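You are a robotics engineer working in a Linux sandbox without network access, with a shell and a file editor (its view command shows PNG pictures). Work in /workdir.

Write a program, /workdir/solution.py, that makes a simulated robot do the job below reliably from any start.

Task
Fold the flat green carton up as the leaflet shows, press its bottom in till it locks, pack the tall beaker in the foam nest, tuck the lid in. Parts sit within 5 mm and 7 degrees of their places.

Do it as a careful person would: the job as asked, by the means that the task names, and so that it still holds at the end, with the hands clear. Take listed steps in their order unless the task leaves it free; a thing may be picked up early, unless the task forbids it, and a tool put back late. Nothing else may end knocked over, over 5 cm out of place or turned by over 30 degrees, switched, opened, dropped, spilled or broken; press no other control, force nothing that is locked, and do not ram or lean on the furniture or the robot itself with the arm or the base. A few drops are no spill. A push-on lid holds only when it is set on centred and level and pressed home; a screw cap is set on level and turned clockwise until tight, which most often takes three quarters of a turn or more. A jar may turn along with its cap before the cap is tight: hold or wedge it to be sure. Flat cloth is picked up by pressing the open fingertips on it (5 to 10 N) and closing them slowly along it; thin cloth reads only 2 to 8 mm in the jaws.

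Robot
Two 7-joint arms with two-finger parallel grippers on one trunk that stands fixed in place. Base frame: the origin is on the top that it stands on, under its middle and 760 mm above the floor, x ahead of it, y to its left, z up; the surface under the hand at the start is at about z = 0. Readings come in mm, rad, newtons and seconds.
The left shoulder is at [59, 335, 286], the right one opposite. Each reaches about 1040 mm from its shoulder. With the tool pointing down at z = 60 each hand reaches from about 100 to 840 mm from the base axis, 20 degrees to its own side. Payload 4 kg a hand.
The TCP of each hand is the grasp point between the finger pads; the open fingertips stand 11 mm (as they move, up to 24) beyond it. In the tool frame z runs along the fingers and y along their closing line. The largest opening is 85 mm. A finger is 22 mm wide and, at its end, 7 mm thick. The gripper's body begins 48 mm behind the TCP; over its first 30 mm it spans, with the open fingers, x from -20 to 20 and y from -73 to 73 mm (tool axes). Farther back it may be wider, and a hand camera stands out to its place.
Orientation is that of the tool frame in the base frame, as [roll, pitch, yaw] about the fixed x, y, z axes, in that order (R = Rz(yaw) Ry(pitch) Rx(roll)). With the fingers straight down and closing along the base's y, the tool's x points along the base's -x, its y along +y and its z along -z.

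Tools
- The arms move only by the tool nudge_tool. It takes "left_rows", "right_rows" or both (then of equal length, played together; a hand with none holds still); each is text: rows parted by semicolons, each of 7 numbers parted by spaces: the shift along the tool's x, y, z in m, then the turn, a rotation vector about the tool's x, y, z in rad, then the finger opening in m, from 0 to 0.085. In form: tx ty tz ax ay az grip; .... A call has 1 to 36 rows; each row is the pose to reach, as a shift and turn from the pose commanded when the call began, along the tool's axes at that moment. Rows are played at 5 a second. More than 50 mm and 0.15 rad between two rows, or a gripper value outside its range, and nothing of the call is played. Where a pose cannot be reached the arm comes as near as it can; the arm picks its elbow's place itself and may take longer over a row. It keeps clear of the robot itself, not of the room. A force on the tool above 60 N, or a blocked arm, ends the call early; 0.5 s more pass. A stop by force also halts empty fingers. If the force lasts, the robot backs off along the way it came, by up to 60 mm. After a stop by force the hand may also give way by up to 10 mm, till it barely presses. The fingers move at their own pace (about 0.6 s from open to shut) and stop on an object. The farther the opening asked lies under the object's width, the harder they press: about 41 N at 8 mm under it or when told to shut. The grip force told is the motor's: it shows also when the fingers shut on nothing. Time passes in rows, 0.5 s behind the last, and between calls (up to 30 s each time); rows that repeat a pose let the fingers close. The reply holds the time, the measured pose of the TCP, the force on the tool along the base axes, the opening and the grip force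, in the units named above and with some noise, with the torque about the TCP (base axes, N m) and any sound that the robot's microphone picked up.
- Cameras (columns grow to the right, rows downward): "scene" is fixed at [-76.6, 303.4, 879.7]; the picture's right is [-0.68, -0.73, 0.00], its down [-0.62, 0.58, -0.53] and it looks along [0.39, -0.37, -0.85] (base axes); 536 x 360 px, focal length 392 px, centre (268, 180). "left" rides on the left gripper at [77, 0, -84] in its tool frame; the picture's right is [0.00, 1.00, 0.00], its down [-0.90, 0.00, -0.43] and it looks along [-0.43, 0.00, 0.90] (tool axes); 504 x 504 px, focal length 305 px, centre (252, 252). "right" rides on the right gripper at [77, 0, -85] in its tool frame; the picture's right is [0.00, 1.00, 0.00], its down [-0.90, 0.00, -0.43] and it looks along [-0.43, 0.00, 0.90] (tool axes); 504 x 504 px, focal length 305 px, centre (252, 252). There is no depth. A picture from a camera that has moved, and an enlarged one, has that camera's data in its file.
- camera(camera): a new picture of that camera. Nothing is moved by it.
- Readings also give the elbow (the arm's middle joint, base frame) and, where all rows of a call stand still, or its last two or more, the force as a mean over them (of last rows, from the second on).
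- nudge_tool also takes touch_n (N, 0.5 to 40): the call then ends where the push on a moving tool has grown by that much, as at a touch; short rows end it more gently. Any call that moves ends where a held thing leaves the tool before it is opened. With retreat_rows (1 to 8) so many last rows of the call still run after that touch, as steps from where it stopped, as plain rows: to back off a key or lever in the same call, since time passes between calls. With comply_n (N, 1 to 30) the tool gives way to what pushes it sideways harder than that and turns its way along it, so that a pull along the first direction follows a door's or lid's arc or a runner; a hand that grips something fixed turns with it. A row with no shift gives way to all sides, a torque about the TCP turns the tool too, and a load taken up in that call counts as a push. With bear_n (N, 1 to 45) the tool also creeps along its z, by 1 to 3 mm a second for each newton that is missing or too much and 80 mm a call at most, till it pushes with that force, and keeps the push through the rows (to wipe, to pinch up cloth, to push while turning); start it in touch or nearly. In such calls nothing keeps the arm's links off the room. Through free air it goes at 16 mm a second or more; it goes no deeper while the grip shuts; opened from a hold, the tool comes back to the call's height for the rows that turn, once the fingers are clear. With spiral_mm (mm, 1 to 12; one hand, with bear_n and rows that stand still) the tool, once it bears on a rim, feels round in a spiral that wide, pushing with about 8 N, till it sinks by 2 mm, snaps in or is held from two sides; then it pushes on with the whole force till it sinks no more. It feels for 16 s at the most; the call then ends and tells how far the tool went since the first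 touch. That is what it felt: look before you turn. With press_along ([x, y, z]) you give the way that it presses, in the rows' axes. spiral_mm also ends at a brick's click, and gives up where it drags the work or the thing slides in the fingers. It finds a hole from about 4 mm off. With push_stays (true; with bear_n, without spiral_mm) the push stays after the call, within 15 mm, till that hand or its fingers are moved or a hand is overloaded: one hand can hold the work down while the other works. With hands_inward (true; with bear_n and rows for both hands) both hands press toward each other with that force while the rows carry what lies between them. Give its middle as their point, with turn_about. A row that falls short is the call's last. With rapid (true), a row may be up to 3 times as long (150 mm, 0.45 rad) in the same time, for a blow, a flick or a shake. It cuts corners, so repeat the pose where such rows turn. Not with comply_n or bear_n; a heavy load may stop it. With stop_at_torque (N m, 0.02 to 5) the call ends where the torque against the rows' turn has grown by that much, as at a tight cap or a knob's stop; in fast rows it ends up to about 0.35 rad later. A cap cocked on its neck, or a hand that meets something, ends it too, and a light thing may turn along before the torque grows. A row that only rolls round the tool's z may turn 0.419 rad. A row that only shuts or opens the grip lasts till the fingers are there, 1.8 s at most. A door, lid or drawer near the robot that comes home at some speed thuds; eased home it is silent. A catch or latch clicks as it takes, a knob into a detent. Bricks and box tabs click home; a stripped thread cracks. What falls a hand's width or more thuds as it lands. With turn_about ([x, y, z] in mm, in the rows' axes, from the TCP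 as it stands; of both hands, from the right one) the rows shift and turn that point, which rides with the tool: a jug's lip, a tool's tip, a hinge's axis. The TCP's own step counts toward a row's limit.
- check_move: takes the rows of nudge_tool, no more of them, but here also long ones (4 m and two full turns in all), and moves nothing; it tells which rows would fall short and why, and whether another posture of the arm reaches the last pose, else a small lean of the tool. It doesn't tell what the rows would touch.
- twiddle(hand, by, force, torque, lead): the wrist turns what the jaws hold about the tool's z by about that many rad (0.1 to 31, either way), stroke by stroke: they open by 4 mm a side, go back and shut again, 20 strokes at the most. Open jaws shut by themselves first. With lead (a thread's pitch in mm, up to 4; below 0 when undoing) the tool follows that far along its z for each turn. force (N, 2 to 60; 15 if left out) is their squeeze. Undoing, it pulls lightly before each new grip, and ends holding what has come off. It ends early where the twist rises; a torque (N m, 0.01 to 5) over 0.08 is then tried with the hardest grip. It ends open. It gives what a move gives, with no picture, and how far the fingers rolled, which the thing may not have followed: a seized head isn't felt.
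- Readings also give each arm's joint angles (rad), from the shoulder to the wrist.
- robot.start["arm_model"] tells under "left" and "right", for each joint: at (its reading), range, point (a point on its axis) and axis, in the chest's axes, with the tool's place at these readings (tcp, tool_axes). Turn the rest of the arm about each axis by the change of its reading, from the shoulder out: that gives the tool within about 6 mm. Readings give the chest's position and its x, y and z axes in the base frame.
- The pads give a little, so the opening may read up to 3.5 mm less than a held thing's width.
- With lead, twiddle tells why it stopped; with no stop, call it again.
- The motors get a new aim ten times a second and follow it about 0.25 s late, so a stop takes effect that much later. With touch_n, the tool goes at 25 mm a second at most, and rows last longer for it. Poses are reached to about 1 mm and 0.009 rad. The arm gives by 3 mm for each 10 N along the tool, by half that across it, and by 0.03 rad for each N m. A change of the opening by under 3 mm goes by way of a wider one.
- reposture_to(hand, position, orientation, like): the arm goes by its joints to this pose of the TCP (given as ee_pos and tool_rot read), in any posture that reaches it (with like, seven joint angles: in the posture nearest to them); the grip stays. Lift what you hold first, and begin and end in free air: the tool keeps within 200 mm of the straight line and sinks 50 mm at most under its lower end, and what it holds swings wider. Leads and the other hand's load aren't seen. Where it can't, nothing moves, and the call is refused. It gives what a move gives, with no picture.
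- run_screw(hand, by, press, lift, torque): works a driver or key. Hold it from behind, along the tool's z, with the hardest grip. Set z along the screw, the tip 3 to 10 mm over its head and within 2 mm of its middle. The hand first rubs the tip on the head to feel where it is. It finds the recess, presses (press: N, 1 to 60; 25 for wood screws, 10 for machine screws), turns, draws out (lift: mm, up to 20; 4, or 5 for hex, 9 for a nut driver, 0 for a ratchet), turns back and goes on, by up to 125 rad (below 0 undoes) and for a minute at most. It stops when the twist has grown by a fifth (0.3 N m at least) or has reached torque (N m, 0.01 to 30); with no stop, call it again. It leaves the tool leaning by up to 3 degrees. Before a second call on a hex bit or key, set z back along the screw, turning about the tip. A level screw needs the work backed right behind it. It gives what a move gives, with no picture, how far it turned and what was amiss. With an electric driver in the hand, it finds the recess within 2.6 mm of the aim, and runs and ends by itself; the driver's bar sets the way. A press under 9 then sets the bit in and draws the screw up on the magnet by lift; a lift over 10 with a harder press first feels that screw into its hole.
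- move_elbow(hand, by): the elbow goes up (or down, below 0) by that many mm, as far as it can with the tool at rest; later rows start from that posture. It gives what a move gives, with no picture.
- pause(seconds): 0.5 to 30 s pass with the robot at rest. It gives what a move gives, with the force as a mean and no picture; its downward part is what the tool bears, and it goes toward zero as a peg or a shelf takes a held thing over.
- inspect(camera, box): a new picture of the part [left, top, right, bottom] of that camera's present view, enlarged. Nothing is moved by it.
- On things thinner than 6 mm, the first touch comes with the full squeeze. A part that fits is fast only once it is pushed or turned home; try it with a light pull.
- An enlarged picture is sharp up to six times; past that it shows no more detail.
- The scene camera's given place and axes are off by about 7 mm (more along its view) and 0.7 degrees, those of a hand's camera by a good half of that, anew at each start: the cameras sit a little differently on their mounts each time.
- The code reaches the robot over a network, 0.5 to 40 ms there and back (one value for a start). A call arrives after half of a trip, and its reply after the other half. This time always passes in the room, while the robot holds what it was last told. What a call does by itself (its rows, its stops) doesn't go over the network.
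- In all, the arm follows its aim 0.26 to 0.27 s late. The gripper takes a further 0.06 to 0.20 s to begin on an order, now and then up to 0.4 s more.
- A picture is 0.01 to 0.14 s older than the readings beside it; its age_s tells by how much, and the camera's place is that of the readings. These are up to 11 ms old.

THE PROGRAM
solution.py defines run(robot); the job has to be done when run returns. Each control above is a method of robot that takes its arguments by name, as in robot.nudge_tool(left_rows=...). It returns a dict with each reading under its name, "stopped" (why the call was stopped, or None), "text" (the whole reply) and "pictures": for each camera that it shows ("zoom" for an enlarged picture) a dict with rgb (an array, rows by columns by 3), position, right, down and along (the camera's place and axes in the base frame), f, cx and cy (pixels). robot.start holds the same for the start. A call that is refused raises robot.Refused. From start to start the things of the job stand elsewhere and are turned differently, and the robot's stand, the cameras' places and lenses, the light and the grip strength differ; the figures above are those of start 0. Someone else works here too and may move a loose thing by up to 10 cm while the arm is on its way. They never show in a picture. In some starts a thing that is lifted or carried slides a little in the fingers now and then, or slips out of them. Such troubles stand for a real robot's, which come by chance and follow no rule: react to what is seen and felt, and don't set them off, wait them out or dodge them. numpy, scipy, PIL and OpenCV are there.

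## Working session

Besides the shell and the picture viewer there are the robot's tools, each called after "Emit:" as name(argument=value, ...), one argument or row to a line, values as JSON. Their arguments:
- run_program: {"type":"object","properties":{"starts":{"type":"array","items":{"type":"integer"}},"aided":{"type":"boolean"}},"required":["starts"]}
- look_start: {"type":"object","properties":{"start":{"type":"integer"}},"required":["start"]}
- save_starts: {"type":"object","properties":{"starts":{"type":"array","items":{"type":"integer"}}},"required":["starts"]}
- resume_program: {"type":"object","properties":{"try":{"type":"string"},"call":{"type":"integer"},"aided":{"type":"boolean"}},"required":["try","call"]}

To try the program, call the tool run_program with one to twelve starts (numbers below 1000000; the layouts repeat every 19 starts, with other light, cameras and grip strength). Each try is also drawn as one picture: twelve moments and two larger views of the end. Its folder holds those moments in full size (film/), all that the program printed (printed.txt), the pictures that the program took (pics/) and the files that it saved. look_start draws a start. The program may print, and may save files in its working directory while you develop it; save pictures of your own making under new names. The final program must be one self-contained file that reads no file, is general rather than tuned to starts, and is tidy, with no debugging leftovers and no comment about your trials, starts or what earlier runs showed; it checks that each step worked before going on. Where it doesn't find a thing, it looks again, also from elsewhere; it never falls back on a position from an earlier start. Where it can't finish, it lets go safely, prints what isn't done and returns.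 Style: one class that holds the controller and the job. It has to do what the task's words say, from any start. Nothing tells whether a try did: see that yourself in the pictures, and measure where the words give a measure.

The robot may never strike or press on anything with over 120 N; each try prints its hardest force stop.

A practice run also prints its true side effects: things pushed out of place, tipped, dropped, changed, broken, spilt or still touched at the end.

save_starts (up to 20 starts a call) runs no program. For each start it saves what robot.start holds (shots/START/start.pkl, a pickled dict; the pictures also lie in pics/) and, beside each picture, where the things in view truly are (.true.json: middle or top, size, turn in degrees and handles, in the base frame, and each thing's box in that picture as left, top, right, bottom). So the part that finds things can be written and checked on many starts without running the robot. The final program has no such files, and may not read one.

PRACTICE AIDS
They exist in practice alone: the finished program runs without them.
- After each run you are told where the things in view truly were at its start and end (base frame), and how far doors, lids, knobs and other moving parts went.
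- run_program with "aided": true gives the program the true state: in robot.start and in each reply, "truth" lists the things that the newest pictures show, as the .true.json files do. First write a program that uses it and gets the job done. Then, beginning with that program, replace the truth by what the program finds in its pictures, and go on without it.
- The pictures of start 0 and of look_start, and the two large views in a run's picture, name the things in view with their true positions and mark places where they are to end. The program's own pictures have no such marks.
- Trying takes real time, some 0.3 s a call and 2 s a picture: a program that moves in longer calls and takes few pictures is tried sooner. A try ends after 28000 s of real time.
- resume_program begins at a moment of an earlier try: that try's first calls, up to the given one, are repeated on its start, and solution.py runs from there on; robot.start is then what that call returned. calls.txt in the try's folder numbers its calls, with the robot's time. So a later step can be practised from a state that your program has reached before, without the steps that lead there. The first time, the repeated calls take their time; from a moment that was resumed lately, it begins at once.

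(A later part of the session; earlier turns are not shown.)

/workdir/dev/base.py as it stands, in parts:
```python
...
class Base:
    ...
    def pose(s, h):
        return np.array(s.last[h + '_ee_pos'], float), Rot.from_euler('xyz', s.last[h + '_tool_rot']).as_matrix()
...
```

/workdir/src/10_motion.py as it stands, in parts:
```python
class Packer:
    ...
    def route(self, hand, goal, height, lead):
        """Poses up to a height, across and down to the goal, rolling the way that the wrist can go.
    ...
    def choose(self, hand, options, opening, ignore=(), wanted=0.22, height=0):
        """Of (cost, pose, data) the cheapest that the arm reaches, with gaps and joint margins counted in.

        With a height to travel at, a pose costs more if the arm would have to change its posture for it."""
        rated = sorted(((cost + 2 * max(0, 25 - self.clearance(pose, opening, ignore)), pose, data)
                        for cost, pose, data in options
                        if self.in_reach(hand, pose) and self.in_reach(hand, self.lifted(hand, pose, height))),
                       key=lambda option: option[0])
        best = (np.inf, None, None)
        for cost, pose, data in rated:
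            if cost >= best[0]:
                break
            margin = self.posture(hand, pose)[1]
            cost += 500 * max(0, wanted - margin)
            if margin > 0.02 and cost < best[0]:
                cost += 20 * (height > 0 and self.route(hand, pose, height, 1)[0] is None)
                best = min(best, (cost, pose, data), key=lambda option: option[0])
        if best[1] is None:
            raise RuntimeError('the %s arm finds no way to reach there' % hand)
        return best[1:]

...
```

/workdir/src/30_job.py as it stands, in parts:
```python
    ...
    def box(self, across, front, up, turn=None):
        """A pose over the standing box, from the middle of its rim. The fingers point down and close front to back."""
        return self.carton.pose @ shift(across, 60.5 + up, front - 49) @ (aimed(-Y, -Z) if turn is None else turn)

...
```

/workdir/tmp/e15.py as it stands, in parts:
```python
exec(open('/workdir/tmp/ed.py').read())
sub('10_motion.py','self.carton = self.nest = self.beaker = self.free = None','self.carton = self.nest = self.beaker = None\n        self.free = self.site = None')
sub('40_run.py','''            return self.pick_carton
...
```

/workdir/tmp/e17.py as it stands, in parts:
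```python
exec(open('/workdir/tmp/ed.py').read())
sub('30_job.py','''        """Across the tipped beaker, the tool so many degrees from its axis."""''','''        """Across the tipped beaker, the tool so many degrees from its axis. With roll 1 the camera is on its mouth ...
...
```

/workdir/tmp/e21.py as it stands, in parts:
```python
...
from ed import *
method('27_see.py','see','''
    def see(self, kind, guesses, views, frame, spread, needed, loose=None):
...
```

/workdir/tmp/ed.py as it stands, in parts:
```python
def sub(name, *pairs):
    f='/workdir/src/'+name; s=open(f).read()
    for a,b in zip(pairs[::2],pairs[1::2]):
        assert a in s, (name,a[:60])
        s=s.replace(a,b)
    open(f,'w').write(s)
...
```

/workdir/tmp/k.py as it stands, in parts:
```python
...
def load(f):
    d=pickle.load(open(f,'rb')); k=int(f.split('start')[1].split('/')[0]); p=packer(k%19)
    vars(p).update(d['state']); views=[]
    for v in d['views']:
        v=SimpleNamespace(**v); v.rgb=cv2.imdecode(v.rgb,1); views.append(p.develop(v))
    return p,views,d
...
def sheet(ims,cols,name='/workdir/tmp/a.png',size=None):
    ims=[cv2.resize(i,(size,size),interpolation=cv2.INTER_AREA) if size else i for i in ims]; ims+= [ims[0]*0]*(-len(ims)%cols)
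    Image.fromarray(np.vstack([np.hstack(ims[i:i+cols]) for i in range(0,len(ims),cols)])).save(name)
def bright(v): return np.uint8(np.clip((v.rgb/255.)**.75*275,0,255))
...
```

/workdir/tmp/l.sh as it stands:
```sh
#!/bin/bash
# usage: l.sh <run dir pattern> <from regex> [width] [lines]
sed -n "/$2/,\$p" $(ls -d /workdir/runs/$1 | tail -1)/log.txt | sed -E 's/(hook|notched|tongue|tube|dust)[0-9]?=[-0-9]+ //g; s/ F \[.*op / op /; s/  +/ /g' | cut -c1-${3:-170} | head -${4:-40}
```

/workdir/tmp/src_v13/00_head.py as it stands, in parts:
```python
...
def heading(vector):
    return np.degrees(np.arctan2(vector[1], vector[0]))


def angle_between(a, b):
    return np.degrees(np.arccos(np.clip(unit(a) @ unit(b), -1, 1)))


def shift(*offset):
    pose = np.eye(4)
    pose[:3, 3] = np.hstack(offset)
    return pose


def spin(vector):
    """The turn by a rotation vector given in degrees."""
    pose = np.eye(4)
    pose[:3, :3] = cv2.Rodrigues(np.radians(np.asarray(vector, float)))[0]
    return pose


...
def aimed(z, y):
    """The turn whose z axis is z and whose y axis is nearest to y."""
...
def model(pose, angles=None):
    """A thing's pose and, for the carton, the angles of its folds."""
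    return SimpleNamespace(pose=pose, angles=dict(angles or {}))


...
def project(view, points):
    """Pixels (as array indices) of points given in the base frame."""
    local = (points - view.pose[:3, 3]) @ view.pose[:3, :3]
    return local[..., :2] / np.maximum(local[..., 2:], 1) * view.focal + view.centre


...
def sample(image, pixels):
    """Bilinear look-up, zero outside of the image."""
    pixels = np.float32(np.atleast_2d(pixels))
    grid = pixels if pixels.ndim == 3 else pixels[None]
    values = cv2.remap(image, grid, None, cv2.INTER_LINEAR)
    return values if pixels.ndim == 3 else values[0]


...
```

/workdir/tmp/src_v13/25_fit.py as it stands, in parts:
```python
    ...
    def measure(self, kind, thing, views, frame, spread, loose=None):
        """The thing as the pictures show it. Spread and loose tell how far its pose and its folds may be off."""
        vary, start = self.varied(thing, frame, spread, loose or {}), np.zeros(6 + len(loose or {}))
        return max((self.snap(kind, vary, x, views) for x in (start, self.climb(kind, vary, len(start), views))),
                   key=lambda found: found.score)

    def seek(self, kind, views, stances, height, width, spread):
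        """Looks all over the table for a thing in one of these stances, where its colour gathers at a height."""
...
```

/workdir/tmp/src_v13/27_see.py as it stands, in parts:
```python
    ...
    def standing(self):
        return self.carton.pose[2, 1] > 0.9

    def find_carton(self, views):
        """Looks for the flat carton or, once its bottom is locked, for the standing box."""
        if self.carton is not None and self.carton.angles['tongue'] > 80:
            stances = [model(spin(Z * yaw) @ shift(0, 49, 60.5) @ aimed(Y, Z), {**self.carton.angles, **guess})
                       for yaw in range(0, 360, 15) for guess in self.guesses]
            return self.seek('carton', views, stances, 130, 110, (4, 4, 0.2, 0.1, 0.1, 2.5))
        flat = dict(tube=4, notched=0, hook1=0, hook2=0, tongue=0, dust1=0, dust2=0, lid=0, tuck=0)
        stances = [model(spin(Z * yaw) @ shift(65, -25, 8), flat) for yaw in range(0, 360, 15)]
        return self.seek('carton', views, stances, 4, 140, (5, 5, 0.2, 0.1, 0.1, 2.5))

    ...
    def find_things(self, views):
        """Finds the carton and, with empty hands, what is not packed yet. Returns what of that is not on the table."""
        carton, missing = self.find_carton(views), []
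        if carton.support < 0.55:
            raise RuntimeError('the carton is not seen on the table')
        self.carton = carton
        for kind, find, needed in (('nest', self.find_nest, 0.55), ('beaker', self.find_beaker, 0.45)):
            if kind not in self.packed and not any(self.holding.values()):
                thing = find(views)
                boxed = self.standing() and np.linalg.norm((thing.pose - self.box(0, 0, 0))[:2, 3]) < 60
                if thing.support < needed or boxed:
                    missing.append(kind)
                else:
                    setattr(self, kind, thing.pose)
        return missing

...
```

```bash
cd /workdir && tmp/l.sh '082_start8023' pick_t 230 70
```

```text
pick_tipped_beaker call 283 t 486.2
 see c287 beak aslant 0.90/39 moved [ 2. -2. -0.] beaker [-0.5 0.6 -0.4] 90 89
 after c293 t500 ([387.0, 290.0, 60.0], 180.0, 90) op 57.1 84.6
stand_beaker call 293 t 500.0
SETBACK c296 it found no way there; nothing moved
 fail nest beaker c296 t502 ([387.0, 290.0, 60.0], 180.0, 90) op 57.1 84.6 ('nest', [387.0, 339.0, 28.0], 2) ('beaker', [310.0, 170.0, 251.0], 89)
 after c296 t502 ([387.0, 290.0, 60.0], 180.0, 90) op 57.1 84.6
recover call 296 t 502.5
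 after c298 t505 ([387.0, 290.0, 60.0], 180.0, 90) op 57.1 84.6
survey call 298 t 505.2
 ELBOW 316 nudge_tool [ 1 462 680]
 see c320 thin 0.22 err [-0.1 0.6 -0.7] [ 0. 0. -0.] nest [ 5. -119. -1.] -1 0 2 beaker [ 26.5 -266.4 -335.4] 90 84
SETBACK c320 the carton is not seen on the table
 fail nest beaker c320 t527 ([387.0, 290.0, 60.0], 180.0, 90) op 57.1 84.6 ('nest', [387.0, 339.0, 28.0], 2) ('beaker', [285.0, 436.0, 364.0], 84)
 after c320 t527 ([387.0, 290.0, 60.0], 180.0, 90) op 57.1 84.6
recover call 320 t 527.1
 after c323 t533 ([387.0, 290.0, 60.0], 180.0, 90) op 57.1 84.6
survey call 323 t 532.8
 see c343 thin 0.64 err [0.3 0.1 0.1] [-1. 0. 0.] nest [ 5. -119. -1.] -1 0 2 beaker [ -60.5 -119.4 -337.4] 90 88
 after c344 t555 ([387.0, 290.0, 60.0], 180.0, 90) op 57.1 84.6
stand_beaker call 344 t 555.3
 JUMP beaker (349, [414.0, 142.0, 49.0], -17.0, 10) (350, [410.0, 134.0, 46.0], -17.0, 0) nudge_tool
 see c353 beak aslant 0.36/6 0.58/16 moved [-4. -7. -5.] beaker [ 0.1 -0.1 0.6] 1 0
 after c353 t570 ([387.0, 290.0, 60.0], 180.0, 90) op 85.4 84.6
pick_beaker call 353 t 570.3
 see c356 beak upright 0.89/40 moved [ 0. -1. -2.] beaker [ 0.2 -0.7 -0.9] 0 0
 JUMP beaker (356, [410.0, 134.0, 46.0], -17.0, 0) (357, [326.0, 159.0, 46.0], -16.0, 0) nudge_tool
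SETBACK c361 the fingers did not get the beaker
 fail nest beaker c361 t583 ([387.0, 290.0, 60.0], 180.0, 90) op 48.2 84.6 ('beaker', [326.0, 159.0, 46.0], 0)
 after c361 t583 ([387.0, 290.0, 60.0], 180.0, 90) op 48.2 84.6
recover call 361 t 582.9
 after c363 t586 ([387.0, 290.0, 60.0], 180.0, 90) op 61.9 84.6
survey call 363 t 586.4
 see c381 thin 0.85 0.75 0.73/172 0.73/171 0.55 0.73/171 0.73/171 err [-0.1 -0.3 -0.5] [0. 0. 0.] nest [ 5. -119. -1.] -1 0 2 beaker [-0.7 -0. 0.5] 1 0
 see c385 cart standing 0.94/211 moved [-0. 0. -1.] err [-0.1 -0.2 -1.1] [0. 0. 0.]
 after c385 t616 ([387.0, 290.0, 60.0], 180.0, 90) op 85.4 84.6
pick_beaker call 385 t 615.6
 see c388 beak upright 0.88/38 moved [ 1. -0. -1.] beaker [-0. -0.4 -0.4] 0 0
 after c394 t628 ([387.0, 290.0, 60.0], 180.0, 90) op 55.5 84.6
insert_beaker call 394 t 627.5
 see c397 beak held 0.77/18 moved [-0. 0. 1.] beaker [-0.7 -0.6 -0.1] 0 0
 see c397 cart standing 0.92/181 moved [0. 0. 0.]
 see c408 cart standing 0.91/204 moved [-5. 0. -3.] err [ 0.7 -0.1 -1.2] [0. 1. 0.]
 after c408 t650 ([387.0, 287.0, 60.0], 177.0, 90) op 84.9 84.6
bend_tuck call 408 t 649.8
 ELBOW 417 nudge_tool [339 455 570]
 ELBOW 418 nudge_tool [385 507 484]
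 see c424 cart standing 0.95/212 0.85/177 0.77/145 moved [ 0. 0. -1.] err [ 1.1 0.1 -0. ] [0. 1. 0.] lid=-38 tuck=84
 after c424 t677 lid=-35 tuck=86 ([387.0, 285.0, 60.0], 177.0, 90) op 84.9 84.6
fold_dust_flaps call 424 t 677.3
 see c433 cart standing 0.97/183 0.79/125 0.70/102 moved [-0. 0. 0.] err [0.9 0.1 0.1] [ 0. 0. -0.] dust2=53
 after c433 t692 lid=-35 tuck=86 ([387.0, 285.0, 60.0], 177.0, 90) op 85.1 84.6
close_lid call 433 t 692.5
 see c450 cart standing 0.90/55 0.89/55 0.85/51 moved [-1. 0. -4.] dust1=75(90) lid=86 tuck=79(89)
 after c450 t728 lid=90 tuck=89 None op 85.2 84.6
 closed c450 t728 lid=90 tuck=89 None op 85.2 84.6
 end nest beaker c452 t745 lid=90 tuck=89 None op 85.2 84.6 ('beaker', [386.0, 330.0, 61.0], 2)
FINISHED 744.6
```

```bash
cd /workdir && cat > tmp/q.py <<'E'
exec(open('/workdir/tmp/k.py').read())
p,views,d=load('/workdir/runs/081_start8023/see_327_things.pkl')
p.guesses=[{}]
votes, shown = 0, 0
for view in views:
    pixels = project(view, p.TABLE + 130 * Z)
    votes += np.maximum(0, sample(view.evidence['carton'], (pixels - 1) / 3)); shown += sample(view.clear, pixels)
v=cv2.blur(votes/(shown+.5),(22,22)); print(p.TABLE.reshape(-1,3)[v.argmax()],v.max())
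c=p.find_carton(views); print(c.pose[:3,3],c.support, heading(c.pose[:3,2]))
t=p.measure('carton',p.carton,views,p.carton.pose,(3,.3,4,.3,2,.3)); print(t.support,t.score)
sheet([bright(v) for v in views],4,size=378)
E
python tmp/q.py; sed -n '/def agreement/,/def measure/p' src/25_fit.py
```

```text
[380. 270.   0.] 0.33215135
[388.4 188.6  60.7] 0.30403873 -89.93723757161203
0.8711622951093412 779.4146855195196
    def agreement(self, kind, thing, views):
        """How many pixels that a thing would colour have its colour, less those that have not."""
        return sum(((self.render(view, self.faces(kind, thing, view), 3)[1] > 0.7) * view.evidence[kind]).sum()
                   for view in views)

    def edge_errors(self, kind, thing, nudged, view, reach):
        """At the edges where a thing changes colour: how far off they are, how clear, and how nudges move them."""
        def outlines(faces, along=0):
            return project(view, np.vstack([carried(pose, np.roll(shape, along, 0)) for pose, shape, _ in faces]))

        faces = self.faces(kind, thing, view)
        label, shade = self.render(view, faces)
        owner = np.concatenate([np.full(len(shape), k) for k, (_, shape, _) in enumerate(faces)])
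        pixels, before, after = (outlines(faces, along) for along in (0, 1, -1))
        normals = unit(after - before)[:, ::-1] * [1, -1]
        sides = np.clip(np.int32(np.rint(pixels + normals * np.reshape([-2.5, 2.5], (2, 1, 1)))), 0, len(label) - 1)
        labels, shades = (image[sides[..., 1], sides[..., 0]] for image in (label, shade))
        kept = (((labels == owner).sum(0) == 1) & (abs(shades[0] - shades[1]) > 0.7)
                & ((unit(after - pixels) * unit(pixels - before)).sum(1) > 0.9)
                & (sample(cv2.erode(view.clear, np.ones((7, 7)), borderValue=0), pixels) > 0.99))
        if not kept.any():
            return np.zeros(0), np.zeros(0), np.zeros((0, len(nudged)))
        normals = (normals * (shades[0] - shades[1])[:, None])[kept]
        offsets, drops = find_edges(view.contrast[kind], pixels[kept], normals, reach)
        moves = [((outlines(self.faces(kind, other, view)) - pixels)[kept] * normals).sum(1) for other in nudged]
        return offsets, np.clip(2 * drops - 1, 0, 1), np.transpose(moves)

    @staticmethod
    def varied(thing, frame, spread, loose):
        """A function from numbers about as large as 1 to the thing shifted, turned (in a frame) and folded.

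        A fold that is still straight is taken to be much less loose."""
        def vary(x):
            change = np.multiply(spread, x[:6])
            folds = {name: thing.angles[name] + amount * loose[name] * (1 if abs(thing.angles[name]) > 5 else 0.25)
                     for name, amount in zip(loose, x[6:])}
            pose = frame @ shift(change[:3]) @ spin(change[3:]) @ inverse(frame) @ thing.pose
            return model(pose, {**thing.angles, **folds})
        return vary

    def climb(self, kind, vary, size, views):
        """Changes one number at a time, in ever smaller steps, while the thing's colours agree better."""
        x = np.zeros(size)
        best = self.agreement(kind, vary(x), views)
        price = 2 + 0.004 * abs(best)
        for scale, change, sign in itertools.product((1, 0.5, 0.5, 0.25), np.eye(size), (1, -1)):
            for _ in range(4):
                tried = x + sign * scale * change
                score = self.agreement(kind, vary(tried), views) - price * tried @ tried
                if score <= best:
                    break
                best, x = score, tried
        return x

    def snap(self, kind, vary, x, views):
        """Moves a thing's edges onto those in the pictures. Its support is the share of them that was found."""
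        for reach in (9, 9, 6, 4, 3, 2, 2):
            nudged = [vary(x + change) for change in 0.01 * np.eye(len(x))]
            parts = [self.edge_errors(kind, vary(x), nudged, view, reach) for view in views]
            offsets, clarity, moves = (np.concatenate(part) for part in zip(*parts))
            moves, step = 100 * moves, np.zeros(len(x))
            for width in (reach, reach / 2, reach / 3, reach / 3):
                weights = clarity / (1 + ((offsets - moves @ step) / width) ** 2) ** 2 / (0.5 + reach / 3) ** 2
                step = np.linalg.solve(moves.T * weights @ moves + np.eye(len(x)), moves.T @ (weights * offsets) - x)
            x = x + step
        thing = vary(x)
        edges = (clarity * (abs(offsets - moves @ step) < 1.5)).sum()
        thing.support = edges / (len(offsets) + 5)
        thing.score = edges * thing.support
        return thing

    def measure(self, kind, thing, views, frame, spread, loose=None):
```

View /workdir/tmp/a.png

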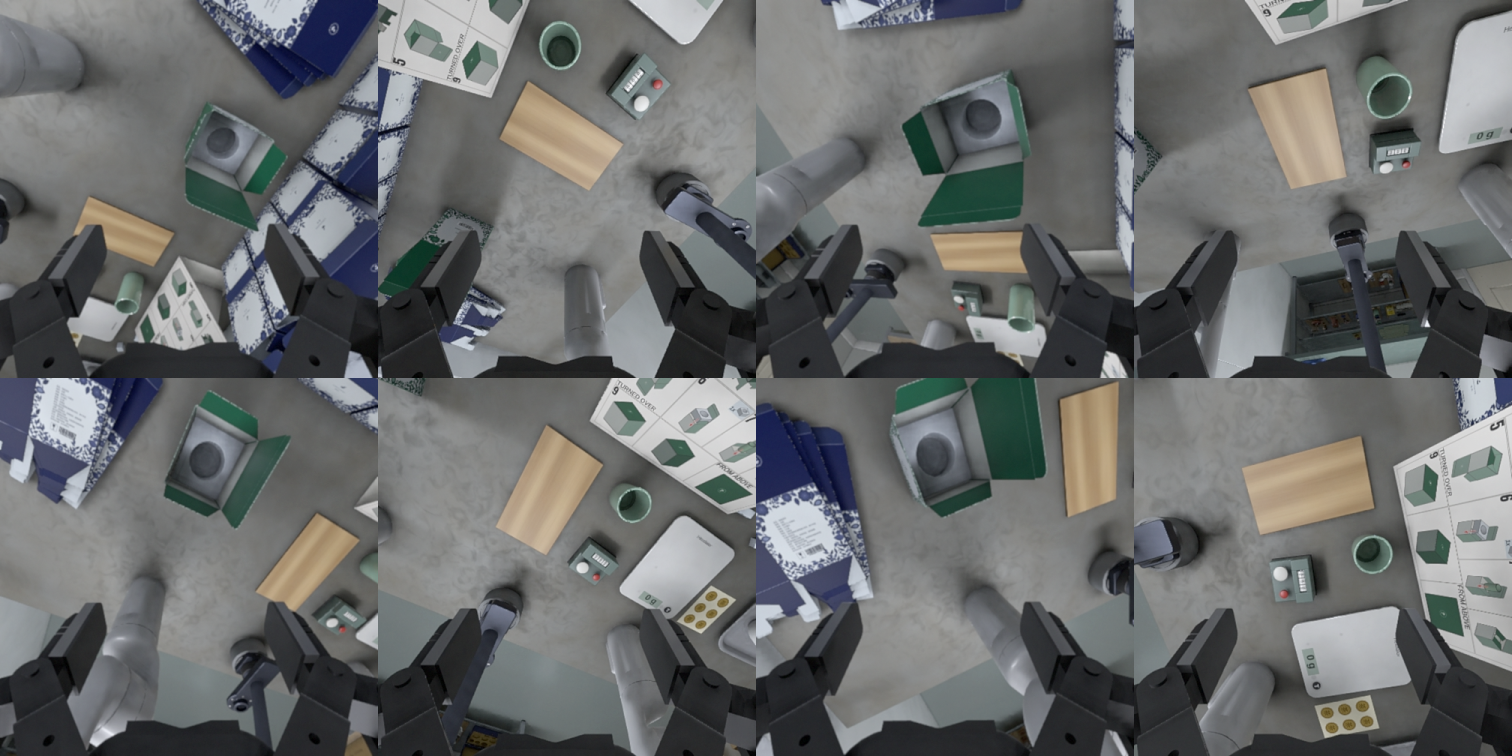

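```bash
cd /workdir && cat > tmp/e18.py <<'E'
exec(open('/workdir/tmp/ed.py').read())
sub('27_see.py','''            stances = [model(spin(Z * yaw) @ shift(0, 49, 60.5) @ aimed(Y, Z), {**self.carton.angles, **guess})
                       for yaw in range(0, 360, 15) for guess in self.guesses]
''','''            stances = [model(spin(Z * yaw) @ shift(0, front, 60.5) @ aimed(Y, Z), {**self.carton.angles, **guess})
                       for yaw in range(0, 360, 15) for front in (55, 85, 115) for guess in self.guesses]
''')
sub('10_motion.py',"cost += 20 * (height > 0 and self.route(hand, pose, height, 1)[0] is None)","""if height and self.route(hand, pose, height, 1)[0] is None:
                    cost += 100 if self.holding[hand] else 20""")
E
python tmp/e18.py; cat > tmp/q.py <<'E'
exec(open('/workdir/tmp/k.py').read())
from multiprocessing import Pool
def one(f):
    try: p,views,d=load(f)
    except Exception as e: return None
    if p.carton is None or not p.standing(): return None
    p.guesses=[{}]; t=time.time()
    c=p.find_carton(views); ref=d['pose'] if d['pose'] is not None else p.carton.pose
    return '%s %.2f %.0f %.0f lid%.0f %ds'%(f[14:].replace('_things.pkl','').replace('start','').replace('see_',''),c.support,np.linalg.norm((c.pose-ref)[:2,3]),angle_between(c.pose[:3,2],ref[:3,2]),p.carton.angles['lid'],time.time()-t)
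fs=[f for f in sorted(glob.glob('/workdir/runs/0[4-9]*/see_*_things.pkl')) if int(f.split('see_')[1][:3])>100]
print(' | '.join(x for x in Pool(2).map(one,fs) if x))
E
time python tmp/q.py
```

```text
043_2013/207 0.91 0 0 lid-1 2s | 043_2013/273 0.96 1 1 lid-34 4s | 051_3004/193 0.85 1 1 lid-1 4s | 051_3004/226 0.42 1 1 lid-1 2s | 051_3004/251 0.83 1 1 lid-1 4s | 051_3004/275 0.90 0 1 lid-1 4s | 051_3004/301 0.89 1 1 lid-1 6s | 051_3004/326 0.84 0 1 lid-1 6s | 051_3004/350 0.90 1 1 lid-1 5s | 051_3015/153 0.80 0 1 lid-1 6s | 052_3023/172 0.89 1 1 lid-0 6s | 052_3023/250 0.38 98 179 lid-0 1s | 052_3023/329 0.24 122 180 lid-11 1s | 052_3023/350 0.23 114 178 lid-11 1s | 052_3023/372 0.23 71 89 lid-11 1s | 052_3023/393 0.20 118 179 lid-11 1s | 052_3023/417 0.24 114 178 lid-11 1s | 052_3023/442 0.24 72 89 lid-11 1s | 052_3032/197 0.81 1 0 lid-1 5s | 052_3032/221 0.71 1 1 lid-1 2s | 052_3032/249 0.81 1 1 lid-1 3s | 052_3032/273 0.75 1 0 lid-1 5s | 052_3032/298 0.90 0 0 lid-1 3s | 052_3032/319 0.86 1 0 lid-1 3s | 052_3032/341 0.76 1 0 lid-1 6s | 052_3034/168 0.53 2 1 lid-1 1s | 052_3034/214 0.47 100 179 lid-1 2s | 053_3004/251 0.74 2 1 lid-1 4s | 053_3004/282 0.68 1 1 lid-1 4s | 053_3004/319 0.85 1 0 lid-1 6s | 054_3032/197 0.82 1 0 lid-1 7s | 054_3032/223 0.90 0 0 lid-1 5s | 056_3032/273 0.96 1 0 lid-1 7s | 059_4002/220 0.31 18 1 lid-2 4s | 063_6009/187 0.48 1 0 lid-0 3s | 074_7023/302 0.77 1 0 lid46 1s | 081_8023/240 0.87 1 0 lid0 3s | 081_8023/267 0.85 2 0 lid-0 2s | 081_8023/327 0.81 2 1 lid-0 3s | 081_8023/350 0.71 1 0 lid-0 1s | 082_8023/320 0.84 1 1 lid-0 1s | 082_8023/343 0.50 0 0 lid-0 1s | 082_8023/381 0.81 1 0 lid-0 1s
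real	1m25.864s
user	2m45.566s
sys	0m1.354s
```

```bash
cd /workdir && cat > tmp/e19.py <<'E'
exec(open('/workdir/tmp/ed.py').read())
sub('27_see.py','''            stances = [model(spin(Z * yaw) @ shift(0, front, 60.5) @ aimed(Y, Z), {**self.carton.angles, **guess})
                       for yaw in range(0, 360, 15) for front in (55, 85, 115) for guess in self.guesses]
            return self.seek('carton', views, stances, 130, 110, (4, 4, 0.2, 0.1, 0.1, 2.5))
''','''            folds = [{**self.carton.angles, **guess} for guess in self.guesses]
            stances = [model(spin(Z * yaw) @ shift(0, front, 60.5) @ aimed(Y, Z), angles)
                       for yaw in range(0, 360, 15) for front in (55, 85, 115) for angles in folds]
            boxes = [self.seek('carton', views, stances, 130, 110, (4, 4, 0.2, 0.1, 0.1, 2.5))]
            boxes += [model(self.carton.pose, angles) for angles in folds]
            return max((self.measure('carton', box, views, box.pose @ shift(0, -60, -49), (4, 0.3, 4, 0.2, 3, 0.2),
                                     dict(dust1=8, dust2=8, lid=8, tuck=8)) for box in boxes),
                       key=lambda box: box.score)
''')
E
python tmp/e19.py; time python tmp/q.py
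```

```text
043_2013/207 0.85 1 0 lid-1 5s | 043_2013/273 0.89 0 0 lid-34 6s | 051_3004/193 0.81 1 1 lid-1 6s | 051_3004/226 0.53 1 1 lid-1 5s | 051_3004/251 0.79 0 1 lid-1 6s | 051_3004/275 0.83 0 1 lid-1 6s | 051_3004/301 0.84 0 1 lid-1 8s | 051_3004/326 0.82 1 1 lid-1 8s | 051_3004/350 0.85 1 1 lid-1 7s | 051_3015/153 0.75 1 1 lid-1 8s | 052_3023/172 0.84 1 1 lid-0 8s | 052_3023/250 0.36 98 180 lid-0 4s | 052_3023/329 0.27 122 180 lid-11 4s | 052_3023/350 0.27 106 179 lid-11 4s | 052_3023/372 0.44 2 0 lid-11 4s | 052_3023/393 0.41 101 179 lid-11 4s | 052_3023/417 0.25 107 179 lid-11 4s | 052_3023/442 0.42 2 0 lid-11 4s | 052_3032/197 0.80 0 0 lid-1 9s | 052_3032/221 0.68 1 0 lid-1 5s | 052_3032/249 0.79 1 0 lid-1 5s | 052_3032/273 0.76 1 1 lid-1 8s | 052_3032/298 0.85 0 0 lid-1 5s | 052_3032/319 0.81 1 0 lid-1 5s | 052_3032/341 0.79 0 0 lid-1 8s | 052_3034/168 0.55 2 1 lid-1 5s | 052_3034/214 0.88 1 1 lid-1 6s | 053_3004/251 0.77 1 1 lid-1 7s | 053_3004/282 0.76 0 0 lid-1 7s | 053_3004/319 0.87 1 1 lid-1 9s | 054_3032/197 0.80 0 0 lid-1 9s | 054_3032/223 0.83 0 0 lid-1 7s | 056_3032/273 0.87 1 0 lid-1 9s | 059_4002/220 0.77 1 0 lid-2 7s | 063_6009/187 0.51 1 0 lid-0 6s | 074_7023/302 0.85 3 1 lid46 4s | 081_8023/240 0.81 1 0 lid0 5s | 081_8023/267 0.78 2 0 lid-0 5s | 081_8023/327 0.87 1 0 lid-0 5s | 081_8023/350 0.71 1 0 lid-0 3s | 082_8023/320 0.81 1 0 lid-0 4s | 082_8023/343 0.48 1 0 lid-0 3s | 082_8023/381 0.82 1 0 lid-0 3s
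real	2m24.455s
user	4m35.487s
sys	0m1.182s
```

```bash
cd /workdir && python - <<'E'
exec(open('/workdir/tmp/ed.py').read())
sub('27_see.py',"        if carton.support < 0.55:\n","        if carton.support < (0.46 if carton.pose[2, 1] > 0.9 else 0.55):\n")
E
./mk.sh final; awk 'length>120' solution.py; python3 -m py_compile solution.py; rm -rf __pycache__; python tmp/mock.py 3 4 18 46 | cut -c1-200; rm -rf tmp/src_v14; cp -r src tmp/src_v14
```

```text
3 True 339 cpu3 [478 -95] 41 85 up 7 {'survey': 456, 'fold_bott': 465, 'bend_tuck': 474} {'fold_bott': 476} r:50,-1,c12 | :stand c36
4 True 338 cpu4 [ 320 -261] 89 2 up 7 {} {'fold_bott': 476} r:60,1,c11 | :stand c35
18 True 360 cpu3 [ 467 -102] 54 -108 up 7 {'fold_bott': 474, 'bend_tuck': 476} {'fold_bott': 476} r:59,-1,c15 | :stand c35
46 True 359 cpu7 [407 120] 90 89 up 6 {'fold_bott': 481, 'bend_tuck': 523} {'survey': 473, 'fold_bott': 476, 'stand_box': 504, 'bend_tuck': 573} :MOVE | l:69,1,c-6 | :stand c43 | pick_beaker:llimit -0
```

Emit:
run_program(
  starts=[8030,8031,8032,8033,8034,8035,8036,8037,8038,8039,8040,8041],
)

```text
start 8030: the program ran to its end; ended at 412 s after 229 calls; force stops 0; side effects: none; picture: runs/083_start8030/film.png
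truly, at the start (base frame, mm): green beaker carton middle [367.0, 103.0, 0.0], turned 138.0 degrees; foam nest middle [214.0, -166.0, 32.0], turned 139.0 degrees; tall beaker middle [393.0, -141.0, 54.0], turned -90.0 degrees; tuck flap middle [622.0, -121.0, 270.0], turned to 78.0 degrees (shut 90.0, open 0.0); tuck flap middle [607.0, 113.0, 235.0], turned to 63.0 degrees (shut 90.0, open 0.0); first dust flap middle [664.0, -156.0, 242.0], turned to 80.0 degrees (shut 90.0, open 0.0); front wall middle [611.0, 113.0, 178.0], turned to 89.9 degrees (shut 0.0, open 90.0); front wall middle [618.0, -121.0, 178.0], turned to 90.0 degrees (shut 0.0, open 90.0); lid middle [672.0, -122.0, 259.0], turned to 67.0 degrees (shut 90.0, open -15.0); side wall middle [667.0, -176.0, 179.0], turned to 90.0 degrees (shut 0.0, open 90.0); lid middle [660.0, 113.0, 242.0], turned to 87.2 degrees (shut 90.0, open -15.0); tuck flap middle [620.0, -4.0, 267.0], turned to 87.0 degrees (shut 90.0, open 0.0); other side wall middle [661.0, 167.0, 180.0], turned to 89.9 degrees (shut 0.0, open 90.0); second dust flap middle [663.0, 31.0, 242.0], turned to 80.0 degrees (shut 90.0, open 0.0); tuck flap middle [620.0, 235.0, 133.0], turned to 86.0 degrees (shut 90.0, open 0.0); tuck flap middle [613.0, 117.0, 111.0], turned to 58.0 degrees (shut 90.0, open 0.0)
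truly, at the end (base frame, mm): green beaker carton middle [386.0, 126.0, 60.0], turned 176.0 degrees; green beaker carton lid middle [389.0, 176.0, 120.0], turned to 90.1 degrees (shut 90.0, open 0.0); green beaker carton first dust flap middle [355.0, 182.0, 119.0], turned to 90.0 degrees (shut 90.0, open 0.0); green beaker carton tuck flap middle [393.0, 224.0, 110.0], turned to 89.4 degrees (shut 90.0, open 0.0); tuck flap middle [607.0, 113.0, 235.0], turned to 63.0 degrees (shut 90.0, open 0.0); green beaker carton front wall middle [392.0, 225.0, 58.0], turned to 89.3 degrees (shut 90.0, open 4.0); green beaker carton side wall middle [334.0, 180.0, 59.0], turned to 89.3 degrees (shut 90.0, open 4.0); front wall middle [611.0, 113.0, 178.0], turned to 89.9 degrees (shut 0.0, open 90.0); lid middle [660.0, 113.0, 242.0], turned to 87.2 degrees (shut 90.0, open -15.0); other side wall middle [661.0, 167.0, 180.0], turned to 89.9 degrees (shut 0.0, open 90.0); tuck flap middle [620.0, -4.0, 267.0], turned to 87.0 degrees (shut 90.0, open 0.0); tuck flap middle [618.0, 351.0, 141.0], turned to 87.0 degrees (shut 90.0, open 0.0); green beaker carton notched bottom flap middle [390.0, 196.0, 3.0], turned to 89.8 degrees (shut 90.0, open 0.0); tuck flap middle [613.0, 117.0, 111.0], turned to 58.0 degrees (shut 90.0, open 0.0); second hooked bottom flap middle [323.0, 353.0, 38.0], turned to 3.6 degrees (shut 90.0, open 0.0); gift carton blank middle [400.0, 375.0, 38.0], turned -90.0 degrees
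truly, parts that move: tuck flap turns from 90 (shut) to 0 (open) degrees: 78 at the start, 78 to 78 on the way, 78 at the end; tuck flap turns from 90 (shut) to 0 (open) degrees: 63 at the start, 63 to 63 on the way, 63 at the end; first dust flap turns from 90 (shut) to 0 (open) degrees: 80 at the start, 80 to 88.5 on the way, 80 at the end; front wall turns from 0 (shut) to 90 (open) degrees: 89.9 at the start, 89.9 to 89.9 on the way, 89.9 at the end; front wall turns from 0 (shut) to 90 (open) degrees: 90 at the start, 90 to 90 on the way, 90 at the end; lid turns from 90 (shut) to -15 (open) degrees: 67 at the start, 67 to 67 on the way, 67 at the end; side wall turns from 0 (shut) to 90 (open) degrees: 90 at the start, 89.9 to 90 on the way, 90 at the end; lid turns from 90 (shut) to -15 (open) degrees: 87.2 at the start, 87.2 to 87.2 on the way, 87.2 at the end

start 8031: the program ran to its end; ended at 400 s after 222 calls; force stops 0; side effects: none; picture: runs/083_start8031/film.png
truly, at the start (base frame, mm): foam nest middle [207.0, 3.0, 32.0], turned -108.0 degrees; tall beaker middle [366.0, 45.0, 54.0], turned 104.0 degrees; tuck flap middle [619.0, 551.0, 141.0], turned to 87.0 degrees (shut 90.0, open 0.0); gift carton blank middle [400.0, 575.0, 38.0], turned -90.0 degrees; lid middle [509.0, 576.0, 32.0], turned to 6.8 degrees (shut 90.0, open -15.0); lid middle [481.0, 553.0, 25.0], turned to 5.1 degrees (shut 90.0, open -15.0); lid middle [496.0, 568.0, 27.0], turned to 5.6 degrees (shut 90.0, open -15.0); gift carton blank middle [387.0, 573.0, 33.0], turned -93.0 degrees; lid middle [506.0, 586.0, 30.0], turned to 6.2 degrees (shut 90.0, open -15.0); gift carton blank middle [373.0, 568.0, 30.0], turned -98.0 degrees;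 tuck flap middle [620.0, 435.0, 133.0], turned to 86.0 degrees (shut 90.0, open 0.0); lid middle [465.0, 524.0, 12.0], turned to 2.4 degrees (shut 90.0, open -15.0); tuck flap middle [538.0, 545.0, 16.0], turned to 20.5 degrees (shut 90.0, open 0.0); lid middle [668.0, 549.0, 135.0], turned to 72.0 degrees (shut 90.0, open -15.0); second hooked bottom flap middle [323.0, 553.0, 38.0], turned to 3.6 degrees (shut 90.0, open 0.0); first dust flap middle [661.0, 515.0, 121.0], turned to 82.0 degrees (shut 90.0, open 0.0)
truly, at the end (base frame, mm): green beaker carton middle [385.0, 173.0, 60.0], turned 177.0 degrees; green beaker carton lid middle [387.0, 223.0, 120.0], turned to 90.1 degrees (shut 90.0, open 0.0); green beaker carton first dust flap middle [353.0, 228.0, 119.0], turned to 90.0 degrees (shut 90.0, open 0.0); green beaker carton tuck flap middle [390.0, 272.0, 110.0], turned to 89.4 degrees (shut 90.0, open 0.0); green beaker carton front wall middle [388.0, 273.0, 58.0], turned to 89.3 degrees (shut 90.0, open 4.0); green beaker carton side wall middle [332.0, 225.0, 59.0], turned to 89.3 degrees (shut 90.0, open 4.0); green beaker carton other side wall middle [441.0, 221.0, 59.0], turned to 89.3 degrees (shut 90.0, open 4.0); front wall middle [616.0, 196.0, 178.0], turned to 89.9 degrees (shut 0.0, open 90.0); lid middle [669.0, 196.0, 258.0], turned to 68.5 degrees (shut 90.0, open -15.0); tuck flap middle [622.0, 79.0, 270.0], turned to 78.0 degrees (shut 90.0, open 0.0); tuck flap middle [612.0, 202.0, 111.0], turned to 58.0 degrees (shut 90.0, open 0.0); green beaker carton notched bottom flap middle [387.0, 243.0, 3.0], turned to 89.8 degrees (shut 90.0, open 0.0); front wall middle [618.0, 79.0, 178.0], turned to 90.0 degrees (shut 0.0, open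 90.0); notched bottom flap middle [646.0, 196.0, 122.0], turned to 89.9 degrees (shut 90.0, open 0.0); other side wall middle [669.0, 133.0, 179.0], turned to 90.0 degrees (shut 0.0, open 90.0); lid middle [672.0, 78.0, 259.0], turned to 67.0 degrees (shut 90.0, open -15.0)
truly, parts that move: tuck flap turns from 90 (shut) to 0 (open) degrees: 87 at the start, 87 to 87 on the way, 87 at the end; lid turns from 90 (shut) to -15 (open) degrees: 6.8 at the start, 6.8 to 6.8 on the way, 6.8 at the end; lid turns from 90 (shut) to -15 (open) degrees: 5.1 at the start, 5.1 to 5.1 on the way, 5.1 at the end; lid turns from 90 (shut) to -15 (open) degrees: 5.6 at the start, 5.6 to 5.6 on the way, 5.6 at the end; lid turns from 90 (shut) to -15 (open) degrees: 6.2 at the start, 6.2 to 6.2 on the way, 6.2 at the end; tuck flap turns from 90 (shut) to 0 (open) degrees: 86 at the start, 86 to 86 on the way, 86 at the end; lid turns from 90 (shut) to -15 (open) degrees: 2.4 at the start, 2.4 to 2.4 on the way, 2.4 at the end; tuck flap turns from 90 (shut) to 0 (open) degrees: 20.5 at the start, 20.5 to 20.5 on the way, 20.5 at the end

start 8032: the program ran to its end; ended at 563 s after 321 calls; force stops 0; side effects: none; picture: runs/083_start8032/film.png
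truly, at the start (base frame, mm): green beaker carton middle [250.0, 344.0, 0.0], turned 36.0 degrees; foam nest middle [159.0, 147.0, 32.0], turned 5.0 degrees; tall beaker middle [351.0, 91.0, 54.0], turned -157.0 degrees; tuck flap middle [569.0, 651.0, 141.0], turned to 87.0 degrees (shut 90.0, open 0.0); tuck flap middle [570.0, 535.0, 133.0], turned to 86.0 degrees (shut 90.0, open 0.0); lid middle [618.0, 649.0, 135.0], turned to 72.0 degrees (shut 90.0, open -15.0); first dust flap middle [611.0, 615.0, 121.0], turned to 82.0 degrees (shut 90.0, open 0.0); tuck flap middle [557.0, 413.0, 235.0], turned to 63.0 degrees (shut 90.0, open 0.0); second dust flap middle [616.0, 568.0, 121.0], turned to 84.5 degrees (shut 90.0, open 0.0); second dust flap middle [614.0, 684.0, 121.0], turned to 82.0 degrees (shut 90.0, open 0.0); boxed beaker leaflet middle [535.0, -53.0, 124.0], turned -90.0 degrees; lid middle [620.0, 533.0, 131.0], turned to 76.5 degrees (shut 90.0, open -15.0); lid middle [459.0, 676.0, 32.0], turned to 6.8 degrees (shut 90.0, open -15.0); other side wall middle [612.0, 467.0, 180.0], turned to 89.9 degrees (shut 0.0, open 90.0); lid middle [431.0, 653.0, 25.0], turned to 5.1 degrees (shut 90.0, open -15.0); lid middle [446.0, 668.0, 27.0], turned to 5.6 degrees (shut 90.0, open -15.0)
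truly, at the end (base frame, mm): green beaker carton lid middle [338.0, 272.0, 120.0], turned to 90.1 degrees (shut 90.0, open 0.0); green beaker carton first dust flap middle [303.0, 278.0, 119.0], turned to 90.0 degrees (shut 90.0, open 0.0); green beaker carton tuck flap middle [341.0, 321.0, 110.0], turned to 89.4 degrees (shut 90.0, open 0.0); tuck flap middle [570.0, 296.0, 267.0], turned to 87.0 degrees (shut 90.0, open 0.0); tuck flap middle [557.0, 413.0, 235.0], turned to 63.0 degrees (shut 90.0, open 0.0); green beaker carton front wall middle [340.0, 322.0, 58.0], turned to 89.3 degrees (shut 90.0, open 4.0); front wall middle [566.0, 296.0, 178.0], turned to 89.9 degrees (shut 0.0, open 90.0); green beaker carton side wall middle [283.0, 276.0, 59.0], turned to 89.3 degrees (shut 90.0, open 4.0); green beaker carton other side wall middle [392.0, 269.0, 59.0], turned to 89.3 degrees (shut 90.0, open 4.0); tuck flap middle [572.0, 179.0, 270.0], turned to 78.0 degrees (shut 90.0, open 0.0); front wall middle [561.0, 413.0, 178.0], turned to 89.9 degrees (shut 0.0, open 90.0); second dust flap middle [613.0, 331.0, 242.0], turned to 80.0 degrees (shut 90.0, open 0.0); lid middle [619.0, 296.0, 258.0], turned to 68.5 degrees (shut 90.0, open -15.0); lid middle [611.0, 413.0, 242.0], turned to 87.2 degrees (shut 90.0, open -15.0); front wall middle [568.0, 179.0, 178.0], turned to 90.0 degrees (shut 0.0, open 90.0); tuck flap middle [562.0, 302.0, 111.0], turned to 58.0 degrees (shut 90.0, open 0.0)
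truly, parts that move: tuck flap turns from 90 (shut) to 0 (open) degrees: 87 at the start, 87 to 87 on the way, 87 at the end; tuck flap turns from 90 (shut) to 0 (open) degrees: 86 at the start, 86 to 86 on the way, 86 at the end; lid turns from 90 (shut) to -15 (open) degrees: 72 at the start, 72 to 72 on the way, 72 at the end; first dust flap turns from 90 (shut) to 0 (open) degrees: 82 at the start, 80 to 88.5 on the way, 80 at the end; tuck flap turns from 90 (shut) to 0 (open) degrees: 63 at the start, 63 to 63 on the way, 63 at the end; second dust flap turns from 90 (shut) to 0 (open) degrees: 84.5 at the start, 84.5 to 84.5 on the way, 84.5 at the end; second dust flap turns from 90 (shut) to 0 (open) degrees: 82 at the start, 82 to 82 on the way, 82 at the end; lid turns from 90 (shut) to -15 (open) degrees: 76.5 at the start, 76.5 to 76.5 on the way, 76.5 at the end
insert nest: the left hand was stopped: stopped in row 14 (left hand): the held thing left the tool; the commanded pose is now the measured one
pick nest: the fingers did not get the nest
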